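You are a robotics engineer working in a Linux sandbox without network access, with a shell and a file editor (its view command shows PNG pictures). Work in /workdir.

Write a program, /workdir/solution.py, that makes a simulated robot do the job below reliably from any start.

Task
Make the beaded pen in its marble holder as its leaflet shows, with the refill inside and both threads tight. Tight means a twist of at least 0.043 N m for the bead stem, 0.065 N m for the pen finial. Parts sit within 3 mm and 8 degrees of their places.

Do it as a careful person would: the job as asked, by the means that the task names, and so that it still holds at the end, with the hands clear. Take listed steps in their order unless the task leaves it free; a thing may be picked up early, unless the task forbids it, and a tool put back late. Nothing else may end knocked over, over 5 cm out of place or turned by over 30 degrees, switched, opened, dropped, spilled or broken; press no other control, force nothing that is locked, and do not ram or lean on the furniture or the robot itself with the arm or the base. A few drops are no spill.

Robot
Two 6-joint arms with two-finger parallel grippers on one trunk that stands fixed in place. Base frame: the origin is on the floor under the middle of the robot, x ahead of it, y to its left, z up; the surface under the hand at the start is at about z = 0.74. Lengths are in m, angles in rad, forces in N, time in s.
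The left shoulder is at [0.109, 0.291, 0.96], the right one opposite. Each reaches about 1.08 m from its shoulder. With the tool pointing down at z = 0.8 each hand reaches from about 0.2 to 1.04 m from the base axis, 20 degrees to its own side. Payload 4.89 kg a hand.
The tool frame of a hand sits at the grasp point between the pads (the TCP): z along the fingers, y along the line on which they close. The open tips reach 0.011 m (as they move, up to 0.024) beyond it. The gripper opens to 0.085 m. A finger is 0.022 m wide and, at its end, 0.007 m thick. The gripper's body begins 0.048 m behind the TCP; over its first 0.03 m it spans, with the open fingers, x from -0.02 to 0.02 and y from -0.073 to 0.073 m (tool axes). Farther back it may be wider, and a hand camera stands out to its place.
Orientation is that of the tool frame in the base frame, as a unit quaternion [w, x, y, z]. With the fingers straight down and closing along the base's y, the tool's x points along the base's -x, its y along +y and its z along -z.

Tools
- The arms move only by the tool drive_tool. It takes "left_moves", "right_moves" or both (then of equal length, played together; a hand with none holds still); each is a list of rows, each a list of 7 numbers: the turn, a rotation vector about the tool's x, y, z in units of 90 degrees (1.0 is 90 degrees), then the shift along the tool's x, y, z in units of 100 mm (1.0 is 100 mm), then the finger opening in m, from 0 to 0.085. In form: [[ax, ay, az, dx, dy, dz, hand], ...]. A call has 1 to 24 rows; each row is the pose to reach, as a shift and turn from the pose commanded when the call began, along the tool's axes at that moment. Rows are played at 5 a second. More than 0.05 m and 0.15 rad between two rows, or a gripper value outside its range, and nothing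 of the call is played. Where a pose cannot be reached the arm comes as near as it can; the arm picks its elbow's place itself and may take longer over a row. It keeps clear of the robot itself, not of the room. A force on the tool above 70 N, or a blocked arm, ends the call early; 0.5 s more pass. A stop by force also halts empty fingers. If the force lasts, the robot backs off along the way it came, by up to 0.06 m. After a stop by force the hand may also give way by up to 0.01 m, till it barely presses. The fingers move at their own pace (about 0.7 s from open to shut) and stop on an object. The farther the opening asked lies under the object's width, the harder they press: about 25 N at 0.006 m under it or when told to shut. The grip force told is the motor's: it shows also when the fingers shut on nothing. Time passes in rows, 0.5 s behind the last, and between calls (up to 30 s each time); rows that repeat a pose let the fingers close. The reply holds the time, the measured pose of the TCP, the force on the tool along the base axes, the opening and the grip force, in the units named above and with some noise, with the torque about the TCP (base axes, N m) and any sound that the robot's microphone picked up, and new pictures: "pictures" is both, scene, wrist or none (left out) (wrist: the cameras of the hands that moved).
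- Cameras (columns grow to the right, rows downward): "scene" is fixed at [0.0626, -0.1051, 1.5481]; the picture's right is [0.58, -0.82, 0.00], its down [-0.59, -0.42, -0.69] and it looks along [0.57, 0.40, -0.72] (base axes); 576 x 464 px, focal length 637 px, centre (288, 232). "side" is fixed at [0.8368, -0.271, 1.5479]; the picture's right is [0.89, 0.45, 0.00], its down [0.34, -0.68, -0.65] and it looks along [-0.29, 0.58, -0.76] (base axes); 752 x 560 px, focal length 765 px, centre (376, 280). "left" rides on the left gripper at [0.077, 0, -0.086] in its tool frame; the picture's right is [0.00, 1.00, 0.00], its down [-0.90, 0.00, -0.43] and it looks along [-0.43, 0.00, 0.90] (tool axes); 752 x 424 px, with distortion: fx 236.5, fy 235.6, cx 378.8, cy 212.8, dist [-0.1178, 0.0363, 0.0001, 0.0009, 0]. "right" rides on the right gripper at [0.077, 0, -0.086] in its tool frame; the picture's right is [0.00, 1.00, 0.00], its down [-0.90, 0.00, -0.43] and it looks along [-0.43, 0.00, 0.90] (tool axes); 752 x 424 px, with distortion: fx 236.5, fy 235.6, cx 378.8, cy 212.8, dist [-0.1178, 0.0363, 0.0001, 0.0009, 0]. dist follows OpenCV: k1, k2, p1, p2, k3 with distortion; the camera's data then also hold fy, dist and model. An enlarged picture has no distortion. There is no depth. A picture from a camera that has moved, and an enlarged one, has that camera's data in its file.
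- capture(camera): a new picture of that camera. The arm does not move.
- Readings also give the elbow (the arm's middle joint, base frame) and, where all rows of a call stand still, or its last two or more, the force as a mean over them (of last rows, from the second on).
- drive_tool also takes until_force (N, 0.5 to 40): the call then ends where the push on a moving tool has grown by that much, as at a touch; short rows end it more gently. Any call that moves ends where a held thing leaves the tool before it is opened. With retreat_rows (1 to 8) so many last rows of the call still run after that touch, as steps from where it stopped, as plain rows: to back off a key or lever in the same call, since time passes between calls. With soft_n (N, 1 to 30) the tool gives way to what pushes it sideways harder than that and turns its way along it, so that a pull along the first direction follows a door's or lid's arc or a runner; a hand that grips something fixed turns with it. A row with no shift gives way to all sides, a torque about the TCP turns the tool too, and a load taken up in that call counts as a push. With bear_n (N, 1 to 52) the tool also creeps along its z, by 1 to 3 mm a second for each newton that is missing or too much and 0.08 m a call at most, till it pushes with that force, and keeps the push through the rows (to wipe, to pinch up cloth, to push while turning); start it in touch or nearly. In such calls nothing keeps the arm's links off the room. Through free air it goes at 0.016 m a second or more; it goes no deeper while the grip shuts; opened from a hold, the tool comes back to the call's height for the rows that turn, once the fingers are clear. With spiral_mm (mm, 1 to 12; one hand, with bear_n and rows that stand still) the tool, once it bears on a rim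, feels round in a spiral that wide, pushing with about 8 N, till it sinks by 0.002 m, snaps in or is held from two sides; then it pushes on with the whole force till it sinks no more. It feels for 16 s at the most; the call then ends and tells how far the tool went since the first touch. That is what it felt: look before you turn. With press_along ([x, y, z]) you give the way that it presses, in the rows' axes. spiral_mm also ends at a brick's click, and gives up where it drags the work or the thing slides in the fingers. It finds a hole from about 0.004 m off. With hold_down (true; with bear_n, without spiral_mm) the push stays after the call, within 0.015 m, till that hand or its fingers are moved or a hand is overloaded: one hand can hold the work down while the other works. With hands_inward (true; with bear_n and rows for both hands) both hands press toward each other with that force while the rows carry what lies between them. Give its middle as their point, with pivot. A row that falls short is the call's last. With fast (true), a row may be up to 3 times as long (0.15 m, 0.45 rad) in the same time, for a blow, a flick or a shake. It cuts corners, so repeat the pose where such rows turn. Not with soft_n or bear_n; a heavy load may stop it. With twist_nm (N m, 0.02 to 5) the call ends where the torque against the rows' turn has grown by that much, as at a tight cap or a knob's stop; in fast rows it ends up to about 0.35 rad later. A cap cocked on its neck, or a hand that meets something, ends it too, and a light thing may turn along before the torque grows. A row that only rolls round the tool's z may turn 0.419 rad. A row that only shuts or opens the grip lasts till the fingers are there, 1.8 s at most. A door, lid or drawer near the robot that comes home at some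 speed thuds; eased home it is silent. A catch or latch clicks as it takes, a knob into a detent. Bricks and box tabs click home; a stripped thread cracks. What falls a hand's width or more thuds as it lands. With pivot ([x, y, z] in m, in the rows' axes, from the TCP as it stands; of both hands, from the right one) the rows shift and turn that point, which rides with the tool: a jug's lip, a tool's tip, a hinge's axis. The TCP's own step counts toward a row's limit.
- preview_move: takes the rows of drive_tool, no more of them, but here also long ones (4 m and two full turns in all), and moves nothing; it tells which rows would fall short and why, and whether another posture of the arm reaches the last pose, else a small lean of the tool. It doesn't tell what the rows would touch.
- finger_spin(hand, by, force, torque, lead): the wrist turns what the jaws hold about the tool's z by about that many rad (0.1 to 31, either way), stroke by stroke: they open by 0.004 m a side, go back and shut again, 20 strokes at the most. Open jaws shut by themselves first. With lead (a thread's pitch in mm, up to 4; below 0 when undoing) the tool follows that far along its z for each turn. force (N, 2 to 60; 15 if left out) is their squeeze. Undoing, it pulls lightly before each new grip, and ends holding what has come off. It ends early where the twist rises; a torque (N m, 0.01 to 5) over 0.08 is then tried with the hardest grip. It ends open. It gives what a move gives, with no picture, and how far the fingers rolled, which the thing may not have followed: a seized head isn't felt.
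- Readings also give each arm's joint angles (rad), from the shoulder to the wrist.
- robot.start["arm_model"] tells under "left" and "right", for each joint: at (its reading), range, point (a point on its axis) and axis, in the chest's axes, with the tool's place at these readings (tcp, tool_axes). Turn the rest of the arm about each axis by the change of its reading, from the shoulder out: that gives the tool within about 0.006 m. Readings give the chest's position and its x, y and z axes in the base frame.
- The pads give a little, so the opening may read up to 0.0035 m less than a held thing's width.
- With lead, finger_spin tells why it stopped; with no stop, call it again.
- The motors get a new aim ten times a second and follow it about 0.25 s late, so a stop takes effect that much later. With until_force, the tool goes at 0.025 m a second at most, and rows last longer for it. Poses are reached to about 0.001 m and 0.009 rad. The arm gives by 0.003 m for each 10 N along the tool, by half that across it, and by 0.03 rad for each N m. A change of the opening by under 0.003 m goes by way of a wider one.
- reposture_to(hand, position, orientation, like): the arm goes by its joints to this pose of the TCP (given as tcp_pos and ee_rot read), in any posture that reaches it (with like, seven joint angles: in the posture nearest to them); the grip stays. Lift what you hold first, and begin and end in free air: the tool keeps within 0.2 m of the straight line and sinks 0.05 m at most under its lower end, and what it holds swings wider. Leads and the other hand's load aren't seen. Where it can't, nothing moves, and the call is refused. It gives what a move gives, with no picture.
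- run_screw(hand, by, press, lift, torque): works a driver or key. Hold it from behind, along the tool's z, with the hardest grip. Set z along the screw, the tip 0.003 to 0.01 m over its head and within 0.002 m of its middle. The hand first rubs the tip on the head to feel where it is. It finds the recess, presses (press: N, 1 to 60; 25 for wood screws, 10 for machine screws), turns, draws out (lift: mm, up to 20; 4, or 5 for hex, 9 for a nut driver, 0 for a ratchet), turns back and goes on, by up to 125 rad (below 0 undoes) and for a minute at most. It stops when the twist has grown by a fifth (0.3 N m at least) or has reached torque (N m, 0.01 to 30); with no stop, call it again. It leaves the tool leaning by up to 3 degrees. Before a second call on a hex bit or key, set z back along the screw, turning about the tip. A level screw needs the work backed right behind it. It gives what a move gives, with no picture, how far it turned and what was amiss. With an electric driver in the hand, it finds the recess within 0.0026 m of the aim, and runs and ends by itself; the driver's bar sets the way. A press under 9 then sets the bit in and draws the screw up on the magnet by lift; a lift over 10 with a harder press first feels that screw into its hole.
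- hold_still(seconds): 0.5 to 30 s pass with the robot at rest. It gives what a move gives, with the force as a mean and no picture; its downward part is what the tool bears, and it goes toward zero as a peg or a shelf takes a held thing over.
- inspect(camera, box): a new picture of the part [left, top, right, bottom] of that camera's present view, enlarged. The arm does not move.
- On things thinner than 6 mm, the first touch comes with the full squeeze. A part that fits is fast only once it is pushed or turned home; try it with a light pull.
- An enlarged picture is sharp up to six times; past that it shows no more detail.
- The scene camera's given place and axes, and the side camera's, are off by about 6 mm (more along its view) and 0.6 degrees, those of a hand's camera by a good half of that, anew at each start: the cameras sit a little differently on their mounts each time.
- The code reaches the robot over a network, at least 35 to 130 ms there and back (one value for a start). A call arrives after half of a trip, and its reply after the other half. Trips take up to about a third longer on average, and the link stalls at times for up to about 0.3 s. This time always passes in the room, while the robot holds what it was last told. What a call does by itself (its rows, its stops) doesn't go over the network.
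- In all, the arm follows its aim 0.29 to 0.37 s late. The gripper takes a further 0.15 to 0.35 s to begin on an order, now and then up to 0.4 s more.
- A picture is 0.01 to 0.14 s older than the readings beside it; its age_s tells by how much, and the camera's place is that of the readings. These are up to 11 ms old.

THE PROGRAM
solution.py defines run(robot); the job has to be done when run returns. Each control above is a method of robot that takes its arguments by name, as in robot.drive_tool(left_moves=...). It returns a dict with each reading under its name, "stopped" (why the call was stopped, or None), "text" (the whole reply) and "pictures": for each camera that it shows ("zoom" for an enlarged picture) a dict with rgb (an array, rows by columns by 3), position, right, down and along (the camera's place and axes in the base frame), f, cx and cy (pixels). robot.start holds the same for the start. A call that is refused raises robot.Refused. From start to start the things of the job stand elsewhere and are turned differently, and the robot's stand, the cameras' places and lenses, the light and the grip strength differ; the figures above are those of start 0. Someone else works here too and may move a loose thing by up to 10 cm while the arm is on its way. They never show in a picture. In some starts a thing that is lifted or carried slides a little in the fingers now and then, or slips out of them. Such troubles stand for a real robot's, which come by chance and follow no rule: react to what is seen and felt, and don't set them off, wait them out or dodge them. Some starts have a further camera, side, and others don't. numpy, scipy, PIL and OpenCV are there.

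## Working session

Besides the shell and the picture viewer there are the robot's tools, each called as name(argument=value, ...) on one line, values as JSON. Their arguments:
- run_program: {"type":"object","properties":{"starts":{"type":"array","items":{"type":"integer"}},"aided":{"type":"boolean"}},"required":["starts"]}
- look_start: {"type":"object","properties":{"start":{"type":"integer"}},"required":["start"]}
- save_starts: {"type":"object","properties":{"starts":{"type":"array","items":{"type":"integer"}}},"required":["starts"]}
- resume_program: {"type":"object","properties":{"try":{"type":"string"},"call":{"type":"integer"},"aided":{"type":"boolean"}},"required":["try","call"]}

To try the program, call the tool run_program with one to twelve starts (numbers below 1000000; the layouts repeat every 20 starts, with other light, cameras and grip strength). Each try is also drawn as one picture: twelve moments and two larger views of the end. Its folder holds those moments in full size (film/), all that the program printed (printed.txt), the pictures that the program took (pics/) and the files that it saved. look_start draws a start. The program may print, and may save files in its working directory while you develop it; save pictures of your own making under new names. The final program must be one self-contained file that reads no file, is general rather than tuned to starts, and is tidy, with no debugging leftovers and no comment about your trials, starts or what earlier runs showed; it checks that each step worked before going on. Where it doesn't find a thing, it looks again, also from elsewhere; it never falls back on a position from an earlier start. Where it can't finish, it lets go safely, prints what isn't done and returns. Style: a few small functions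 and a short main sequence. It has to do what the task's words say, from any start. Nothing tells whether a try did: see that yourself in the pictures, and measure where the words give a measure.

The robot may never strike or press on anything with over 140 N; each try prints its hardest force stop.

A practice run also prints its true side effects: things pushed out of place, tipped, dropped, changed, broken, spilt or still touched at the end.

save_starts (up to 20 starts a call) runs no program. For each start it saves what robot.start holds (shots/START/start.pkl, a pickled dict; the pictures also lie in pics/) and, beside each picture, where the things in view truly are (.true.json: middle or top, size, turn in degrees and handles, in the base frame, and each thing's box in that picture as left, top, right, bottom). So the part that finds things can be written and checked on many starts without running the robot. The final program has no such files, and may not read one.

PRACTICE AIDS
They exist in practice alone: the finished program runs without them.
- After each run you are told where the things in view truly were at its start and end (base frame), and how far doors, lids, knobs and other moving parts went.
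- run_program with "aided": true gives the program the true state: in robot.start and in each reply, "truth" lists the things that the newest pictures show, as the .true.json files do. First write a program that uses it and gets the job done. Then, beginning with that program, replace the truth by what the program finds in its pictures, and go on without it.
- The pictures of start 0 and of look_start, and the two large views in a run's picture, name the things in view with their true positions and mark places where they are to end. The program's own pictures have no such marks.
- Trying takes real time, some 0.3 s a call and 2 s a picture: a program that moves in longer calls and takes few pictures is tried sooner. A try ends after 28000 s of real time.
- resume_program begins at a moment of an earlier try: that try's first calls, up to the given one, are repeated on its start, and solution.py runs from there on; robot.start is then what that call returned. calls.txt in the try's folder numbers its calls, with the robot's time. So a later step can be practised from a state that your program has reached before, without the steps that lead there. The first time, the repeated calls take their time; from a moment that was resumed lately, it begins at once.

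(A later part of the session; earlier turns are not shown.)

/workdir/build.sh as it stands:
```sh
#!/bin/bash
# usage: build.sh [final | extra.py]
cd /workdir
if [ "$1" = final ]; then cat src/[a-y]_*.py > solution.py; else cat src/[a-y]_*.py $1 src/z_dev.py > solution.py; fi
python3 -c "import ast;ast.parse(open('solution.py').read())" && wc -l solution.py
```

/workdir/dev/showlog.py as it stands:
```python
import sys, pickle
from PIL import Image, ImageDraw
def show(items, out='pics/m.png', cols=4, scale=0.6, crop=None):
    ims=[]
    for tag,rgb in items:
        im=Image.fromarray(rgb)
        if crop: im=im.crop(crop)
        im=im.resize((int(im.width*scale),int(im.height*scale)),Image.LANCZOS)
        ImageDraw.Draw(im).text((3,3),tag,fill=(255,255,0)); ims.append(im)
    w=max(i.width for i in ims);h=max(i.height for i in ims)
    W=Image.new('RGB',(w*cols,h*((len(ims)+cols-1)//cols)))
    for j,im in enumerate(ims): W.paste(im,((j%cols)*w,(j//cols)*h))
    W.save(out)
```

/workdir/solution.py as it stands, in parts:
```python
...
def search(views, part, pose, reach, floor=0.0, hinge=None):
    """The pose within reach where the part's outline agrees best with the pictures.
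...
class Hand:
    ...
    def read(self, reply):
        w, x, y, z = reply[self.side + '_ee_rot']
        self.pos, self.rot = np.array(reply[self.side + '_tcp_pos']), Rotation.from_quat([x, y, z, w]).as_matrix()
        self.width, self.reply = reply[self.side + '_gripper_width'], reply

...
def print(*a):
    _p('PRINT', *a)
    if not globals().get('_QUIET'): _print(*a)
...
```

```bash
cd /workdir; for s in 465 468; do echo == $s; awk '/DROP finial/{f=1} f' runs/035_start$s/trace.txt | grep -v " drive " | cut -c1-210 | head -75; done
```

```text
== 465
 374.9 DROP finial [688.5 173.9 775.1]
 385.7 <look_over_table -> 
 390.8 FIT 64 pic [46] holder score 0.63 moved [0.  0.1 0. ] foot [735.7 280.  740. ] top [735.7 280.  782. ] lean 0.0 truth [0.735, 0.28, 0.761] 0 [0.74, 0.782]
 390.8 <best_grip finial -> [0.0, 0.0, 0.0]
 392.9 FIT 65 pic [47] finial score 0.87 moved [-0.8  0.8  0. ] foot [805.9 146.7 740. ] top [805.9 146.7 754. ] lean 0.0 truth [0.687, 0.178, 0.747] 137 [0.736, 0.758]
 394.9 <look_over_table -> 
 394.9 <best_grip finial -> [0.0, 0.0, 0.0]
 398.6 FIT 66 pic [49] finial score 0.87 moved [-0.6  0.4  0. ] foot [805.9 147.2 740. ] top [805.9 147.2 754. ] lean 0.0 truth [0.687, 0.178, 0.747] 137 [0.736, 0.758]
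 398.6 <best_grip finial -> [0.0, 0.0, 0.0]
 400.8 FIT 67 pic [50] finial score 0.67 moved [5.  0.9 0. ] foot [602.5 138.7 740. ] top [602.5 138.7 754. ] lean 0.0 truth [0.687, 0.178, 0.747] 137 [0.736, 0.758]
 400.8 LYING score 0.72 middle [601.4 139.  747. ] heading -2.88
 404.0 <look_over_table -> 
 404.0 <best_grip finial -> [0.0, 0.0, 0.0]
 407.7 FIT 68 pic [52] finial score 0.62 moved [-0.5 -2.9  0. ] foot [688.6 183.7 740. ] top [688.6 183.7 754. ] lean 0.0 truth [0.687, 0.178, 0.747] 137 [0.736, 0.758]
 407.7 LYING score 0.62 middle [687.3 184.6 747. ] heading 1.31
 407.7 <best_grip finial -> [1.05, 0.0, 0.0]
 419.6 FIT 69 pic [53] finial score 0.55 moved [-1.5 -4.2  0. ] foot [687.2 179.5 740. ] top [687.2 179.5 754. ] lean 0.0 truth [0.687, 0.178, 0.747] 137 [0.736, 0.758]
 419.6 LYING score 0.73 middle [686.7 177.6 747. ] heading -1.83
 419.6 <best_grip finial -> [1.309, 0.0, -0.007]
 433.1 FIT 70 pic [54] finial score 0.62 moved [0.8 1.5 0. ] foot [687.5 179.1 740. ] top [687.5 179.1 754. ] lean 0.0 truth [0.687, 0.178, 0.747] 137 [0.736, 0.758]
 433.1 LYING score 0.67 middle [686.6 177.6 747. ] heading 3.14
 440.7 <take finial -> True
 462.5 <set_aside -> 
 462.5 <best_grip finial -> [0.0, 0.0, 0.0]
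 470.8 FIT 71 pic [55] finial score 0.66 moved [3.8 0.2 0. ] foot [603.  138.7 740. ] top [603.  138.7 754. ] lean 0.0 truth [0.682, 0.151, 0.747] 90 [0.739, 0.755]
 470.8 LYING score 0.71 middle [601.8 139.2 747. ] heading -2.88
 470.8 <best_grip finial -> [0.0, 0.0, 0.0]
 474.6 FIT 72 pic [56] finial score 0.88 moved [-0.8 -0.1  0. ] foot [806.4 147.5 740. ] top [806.4 147.5 754. ] lean 0.0 truth [0.682, 0.151, 0.747] 90 [0.739, 0.755]
 474.6 <best_grip finial -> [0.0, 0.0, 0.0]
 477.9 FIT 73 pic [57] finial score 0.44 moved [-7.2 12.4  0. ] foot [479.9 517.9 740. ] top [479.9 517.9 754. ] lean 0.0 truth [0.682, 0.151, 0.747] 90 [0.739, 0.755]
 477.9 LYING score 0.53 middle [479.8 517.  747. ] heading -1.57
 481.6 <look_over_table -> 
 481.6 <best_grip finial -> [0.0, 0.0, 0.0]
 485.7 FIT 74 pic [59] finial score 0.63 moved [-0.2 -2.8  0. ] foot [681.4 150.4 740. ] top [681.4 150.4 754. ] lean 0.0 truth [0.682, 0.151, 0.747] 90 [0.739, 0.755]
 485.7 LYING score 0.72 middle [682.3 150.1 747. ] heading -0.79
 485.7 <best_grip finial -> [2.356, 0.0, -0.007]
 499.3 FIT 75 pic [60] finial score 0.65 moved [-0.6 -0.2  0. ] foot [681.7 150.  740. ] top [681.7 150.  754. ] lean 0.0 truth [0.682, 0.151, 0.747] 90 [0.739, 0.755]
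 499.3 LYING score 0.70 middle [681.5 150.  747. ] heading -2.36
 499.3 <best_grip finial -> [0.0, 0.0, 0.0]
 516.1 FIT 76 pic [61] finial score 0.66 moved [0.1 0.8 0. ] foot [681.8 150.8 740. ] top [681.8 150.8 754. ] lean 0.0 truth [0.682, 0.151, 0.747] 90 [0.739, 0.755]
 516.1 LYING score 0.73 middle [682.2 150.9 747. ] heading 0.79
 516.1 <best_grip finial -> [-0.6, 0.0, 0.0]
 522.1 FIT 77 pic [62] finial score 0.87 moved [0.5 2.1 0. ] foot [806.1 147.3 740. ] top [806.1 147.3 754. ] lean 0.0 truth [0.682, 0.151, 0.747] 90 [0.739, 0.755]
 522.1 <best_grip finial -> [-0.6, 0.0, 0.0]
 525.6 FIT 78 pic [63] finial score 0.37 moved [-2.3  7.1  0. ] foot [735.3 662.3 740. ] top [735.3 662.3 754. ] lean 0.0 truth [0.682, 0.151, 0.747] 90 [0.739, 0.755]
 525.6 LYING score 0.45 middle [736.6 662.8 747. ] heading 1.57
 525.6 <best_grip finial -> [-0.6, 0.0, 0.0]
 530.6 FIT 79 pic [64] finial score 0.39 moved [-8.3 -1.2  0. ] foot [482.3  28.  740. ] top [482.3  28.  754. ] lean 0.0 truth [0.682, 0.151, 0.747] 90 [0.739, 0.755]
 530.6 LYING score 0.43 middle [481.8  28.9 747. ] heading 1.57
 534.7 <look_over_table -> 
 534.7 <best_grip finial -> [-0.6, 0.0, 0.0]
 538.9 FIT 80 pic [66] finial score 0.63 moved [ 0.1 -3.7  0. ] foot [681.9 150.2 740. ] top [681.9 150.2 754. ] lean 0.0 truth [0.682, 0.151, 0.747] 90 [0.739, 0.755]
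 538.9 LYING score 0.71 middle [682.  150.3 747. ] heading 0.79
 538.9 <best_grip finial -> [-2.356, 0.0, -0.007]
 551.6 FIT 81 pic [67] finial score 0.51 moved [-1.3 -0.8  0. ] foot [680.7 149.5 740. ] top [680.7 149.5 754. ] lean 0.0 truth [0.682, 0.151, 0.747] 90 [0.739, 0.755]
 551.6 LYING score 0.63 middle [682.4 150.8 747. ] heading 0.79
 551.6 <best_grip finial -> [-0.6, 0.0, 0.0]
 567.3 FIT 82 pic [68] finial score 0.65 moved [1.5 1.1 0. ] foot [682.2 150.6 740. ] top [682.2 150.6 754. ] lean 0.0 truth [0.682, 0.151, 0.747] 90 [0.739, 0.755]
 567.3 LYING score 0.77 middle [682.4 150.9 747. ] heading 0.79
 567.3 <best_grip finial -> [0.6, 0.0, 0.0]
 574.4 FIT 83 pic [69] finial score 0.87 moved [-1.4  1.6  0. ] foot [806.4 147.5 740. ] top [806.4 147.5 754. ] lean 0.0 truth [0.682, 0.151, 0.747] 90 [0.739, 0.755]
 574.4 <best_grip finial -> [0.6, 0.0, 0.0]
 575.7 FIT 84 pic [70] finial score 0.86 moved [ -2.1 -10.    0. ] foot [805.7 147.9 740. ] top [805.7 147.9 754. ] lean 0.0 truth [0.682, 0.151, 0.747] 90 [0.739, 0.755]
 575.7 <best_grip finial -> [0.6, 0.0, 0.0]
 579.2 FIT 85 pic [71] finial score 0.34 moved [-6.5  1.2  0. ] foot [482.3 530.1 740. ] top [482.3 530.1 754. ] lean 0.0 truth [0.682, 0.151, 0.747] 90 [0.739, 0.755]
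 579.2 LYING score 0.42 middle [480.6 532.  747. ] heading 3.14
 583.2 <look_over_table -> 
 583.2 <best_grip finial -> [0.6, 0.0, 0.0]
 586.9 FIT 86 pic [73] finial score 0.65 moved [-0.6  2.1  0. ] foot [682.4 152.6 740. ] top [682.4 152.6 754. ] lean 0.0 truth [0.682, 0.151, 0.747] 90 [0.739, 0.755]
 586.9 LYING score 0.76 middle [682.4 150.7 747. ] heading 0.79
 586.9 <best_grip finial -> [-2.356, 0.0, -0.007]
 602.2 FIT 87 pic [74] finial score 0.49 moved [-1.9 -1.   0. ] foot [680.5 149.7 740. ] top [680.5 149.7 754. ] lean 0.0 truth [0.682, 0.151, 0.747] 90 [0.739, 0.755]
 602.2 LYING score 0.64 middle [682.3 151.1 747. ] heading 0.79
 602.2 <best_grip finial -> [0.6, 0.0, 0.0]
 612.5 FIT 88 pic [75] finial score 0.60 moved [2.  7.8 0. ] foot [602.  145.3 740. ] top [602.  145.3 754. ] lean 0.0 truth [0.682, 0.151, 0.747] 90 [0.739, 0.755]
== 468
 348.0 DROP finial [569.4  90.6 775.3]
 358.3 <look_over_table -> 
 363.2 FIT 62 pic [43] holder score 0.62 moved [-0.1  0.1  0. ] foot [585.1 229.8 740. ] top [585.1 229.8 782. ] lean 0.0 truth [0.585, 0.23, 0.761] 0 [0.74, 0.782]
 363.2 <best_grip finial -> [0.0, 0.0, 0.0]
 365.2 FIT 63 pic [44] finial score 0.87 moved [1.2 0.8 0. ] foot [489.4  37.6 740. ] top [489.4  37.6 754. ] lean 0.0 truth [0.561, 0.095, 0.747] 180 [0.74, 0.754]
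 367.6 <look_over_table -> 
 367.6 <best_grip finial -> [0.0, 0.0, 0.0]
 372.1 FIT 64 pic [46] finial score 0.61 moved [-3.4 -8.6  0. ] foot [562.2  95.7 740. ] top [562.2  95.7 754. ] lean 0.0 truth [0.561, 0.095, 0.747] 180 [0.74, 0.754]
 372.1 LYING score 0.58 middle [561.5  96.  747. ] heading -2.88
 372.1 <best_grip finial -> [0.0, 0.0, 0.0]
 382.4 FIT 65 pic [47] finial score 0.79 moved [ 0.8 -0.5  0. ] foot [563.   95.2 740. ] top [563.   95.2 754. ] lean 0.0 truth [0.561, 0.095, 0.747] 180 [0.74, 0.754]
 382.4 LYING score 0.83 middle [560.9  95.4 747. ] heading 3.14
 389.9 <take finial -> True
 402.2 <let_go -> 
 403.9 <look_over_table -> 
 409.1 FIT 66 pic [50] holder score 0.57 moved [0.7 0.  0. ] foot [586.  229.9 740. ] top [586.  229.9 782. ] lean 0.0 truth [0.585, 0.23, 0.761] 0 [0.74, 0.782]
 409.1 <best_grip finial -> [0.0, 0.0, 0.0]
 411.0 FIT 67 pic [51] finial score 0.62 moved [0.6 2.4 0. ] foot [561.8  96.2 740. ] top [561.8  96.2 754. ] lean 0.0 truth [0.561, 0.096, 0.747] 180 [0.74, 0.754]
 411.0 LYING score 0.57 middle [561.1  96.4 747. ] heading -2.62
 411.0 <best_grip finial -> [0.0, 0.0, 0.0]
 421.4 FIT 68 pic [52] finial score 0.75 moved [ 0.5 -0.4  0. ] foot [562.3  95.9 740. ] top [562.3  95.9 754. ] lean 0.0 truth [0.561, 0.096, 0.747] 180 [0.74, 0.754]
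 421.4 LYING score 0.84 middle [560.3  95.9 747. ] heading 3.14
 421.4 <best_grip finial -> [0.0, 0.0, -0.007]
 435.0 FIT 69 pic [53] finial score 0.79 moved [ 2.2 -0.4  0. ] foot [562.6  95.4 740. ] top [562.6  95.4 754. ] lean 0.0 truth [0.561, 0.096, 0.747] 180 [0.74, 0.754]
 435.0 LYING score 0.83 middle [560.5  95.5 747. ] heading 3.14
 442.1 <take finial -> True
 460.9 <set_aside -> 
 468.9 <look_over_table -> 
 468.9 <best_grip finial -> [0.0, 0.0, 0.0]
 472.9 FIT 70 pic [55] finial score 0.66 moved [-0.9 -1.5  0. ] foot [492.4  98.  740. ] top [492.4  98.  754. ] lean 0.0 truth [0.493, 0.097, 0.747] 90 [0.739, 0.755]
 472.9 LYING score 0.69 middle [493.3  97.5 747. ] heading 0.52
 472.9 <best_grip finial -> [0.0, 0.0, 0.0]
 482.9 FIT 71 pic [56] finial score 0.66 moved [ 0.9 -0.9  0. ] foot [493.3  97.1 740. ] top [493.3  97.1 754. ] lean 0.0 truth [0.493, 0.097, 0.747] 90 [0.739, 0.755]
 482.9 LYING score 0.76 middle [493.6  97.1 747. ] heading 0.52
 482.9 <best_grip finial -> [0.524, 0.0, 0.0]
 496.3 FIT 72 pic [57] finial score 0.66 moved [0.2 0.2 0. ] foot [493.8  97.2 740. ] top [493.8  97.2 754. ] lean 0.0 truth [0.493, 0.097, 0.747] 90 [0.739, 0.755]
 496.3 LYING score 0.75 middle [493.7  97.2 747. ] heading 0.79
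 503.2 <take finial -> True
 515.0 <set_aside -> 
 515.0 <best_grip finial -> [0.0, 0.0, 0.0]
 517.3 FIT 73 pic [58] finial score 0.87 moved [1.  0.2 0. ] foot [489.3  37.7 740. ] top [489.3  37.7 754. ] lean 0.0 truth [0.57, 0.073, 0.747] 90 [0.739, 0.755]
 519.2 <look_over_table -> 
 519.2 <best_grip finial -> [0.0, 0.0, 0.0]
 522.5 FIT 74 pic [60] finial score 0.66 moved [-1.3 -0.8  0. ] foot [569.   74.1 740. ] top [569.   74.1 754. ] lean 0.0 truth [0.57, 0.073, 0.747] 90 [0.739, 0.755]
 522.5 LYING score 0.70 middle [569.9  74.  747. ] heading -0.79
 522.5 <best_grip finial -> [0.0, 0.0, 0.0]
 532.3 FIT 75 pic [61] finial score 0.66 moved [ 0.7 -1.1  0. ] foot [569.7  73.  740. ] top [569.7  73.  754. ] lean 0.0 truth [0.57, 0.073, 0.747] 90 [0.739, 0.755]
 532.3 LYING score 0.89 middle [569.9  73.  747. ] heading 0.79
 532.3 <best_grip finial -> [-2.356, 0.0, -0.007]
 548.6 FIT 76 pic [62] finial score 0.54 moved [-0.9 -1.4  0. ] foot [569.   71.6 740. ] top [569.   71.6 754. ] lean 0.0 truth [0.57, 0.073, 0.747] 90 [0.739, 0.755]
 548.6 LYING score 0.71 middle [570.4  73.4 747. ] heading 0.79
 555.2 <take finial -> True
 568.2 <set_aside -> 
 568.2 <best_grip finial -> [0.0, 0.0, 0.0]
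 576.1 FIT 77 pic [63] finial score 0.87 moved [ 0.  -0.4  0. ] foot [489.3  37.5 740. ] top [489.3  37.5 754. ] lean 0.0 truth [0.493, 0.096, 0.747] 0 [0.74, 0.754]
 576.1 <best_grip finial -> [0.0, 0.0, 0.0]
 579.1 FIT 78 pic [64] finial score 0.36 moved [-13.2   2.3   0. ] foot [325.1 418.3 740. ] top [325.1 418.3 754. ] lean 0.0 truth [0.493, 0.096, 0.747] 0 [0.74, 0.754]
 579.1 LYING score 0.38 middle [326.3 412.2 747. ] heading -1.31
 579.1 <best_grip finial -> [0.0, 0.0, 0.0]
 582.2 FIT 79 pic [65] finial score 0.38 moved [-8.4 11.7  0. ] foot [329.9 193.7 740. ] top [329.9 193.7 754. ] lean 0.0 truth [0.493, 0.096, 0.747] 0 [0.74, 0.754]
 582.2 LYING score 0.42 middle [330.1 193.7 747. ] heading 1.57
 585.9 <look_over_table -> 
 585.9 <best_grip finial -> [0.0, 0.0, 0.0]
 590.0 FIT 80 pic [67] finial score 0.64 moved [1.5 1.4 0. ] foot [493.5  95.8 740. ] top [493.5  95.8 754. ] lean 0.0 truth [0.493, 0.096, 0.747] 0 [0.74, 0.754]
 590.0 LYING score 0.64 middle [491.9  96.2 747. ] heading -2.62
 590.0 <best_grip finial -> [0.15, 0.0, 0.0]
 600.2 FIT 81 pic [68] finial score 0.91 moved [ 0.3 -0.   0. ] foot [493.9  95.8 740. ] top [493.9  95.8 754. ] lean 0.0 truth [0.493, 0.096, 0.747] 0 [0.74, 0.754]
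 604.7 <take finial -> True
 614.3 DROP finial [570.6 107.5 774.6]
 623.7 <look_over_table -> 
 628.8 FIT 82 pic [70] holder score 0.61 moved [-0.2 -0.4  0. ] foot [584.8 230.  740. ] top [584.8 230.  782. ] lean 0.0 truth [0.585, 0.23, 0.761] 0 [0.74, 0.782]
 628.8 <best_grip finial -> [0.0, 0.0, 0.0]
 630.4 FIT 83 pic [71] finial score 0.62 moved [-1.8 -1.3  0. ] foot [568.3 120.1 740. ] top [568.3 120.1 754. ] lean 0.0 truth [0.568, 0.118, 0.747] 87 [0.737, 0.757]
 630.4 LYING score 0.76 middle [568.1 117.6 747. ] heading -1.31
 630.4 <best_grip finial -> [1.833, 0.0, -0.007]
```

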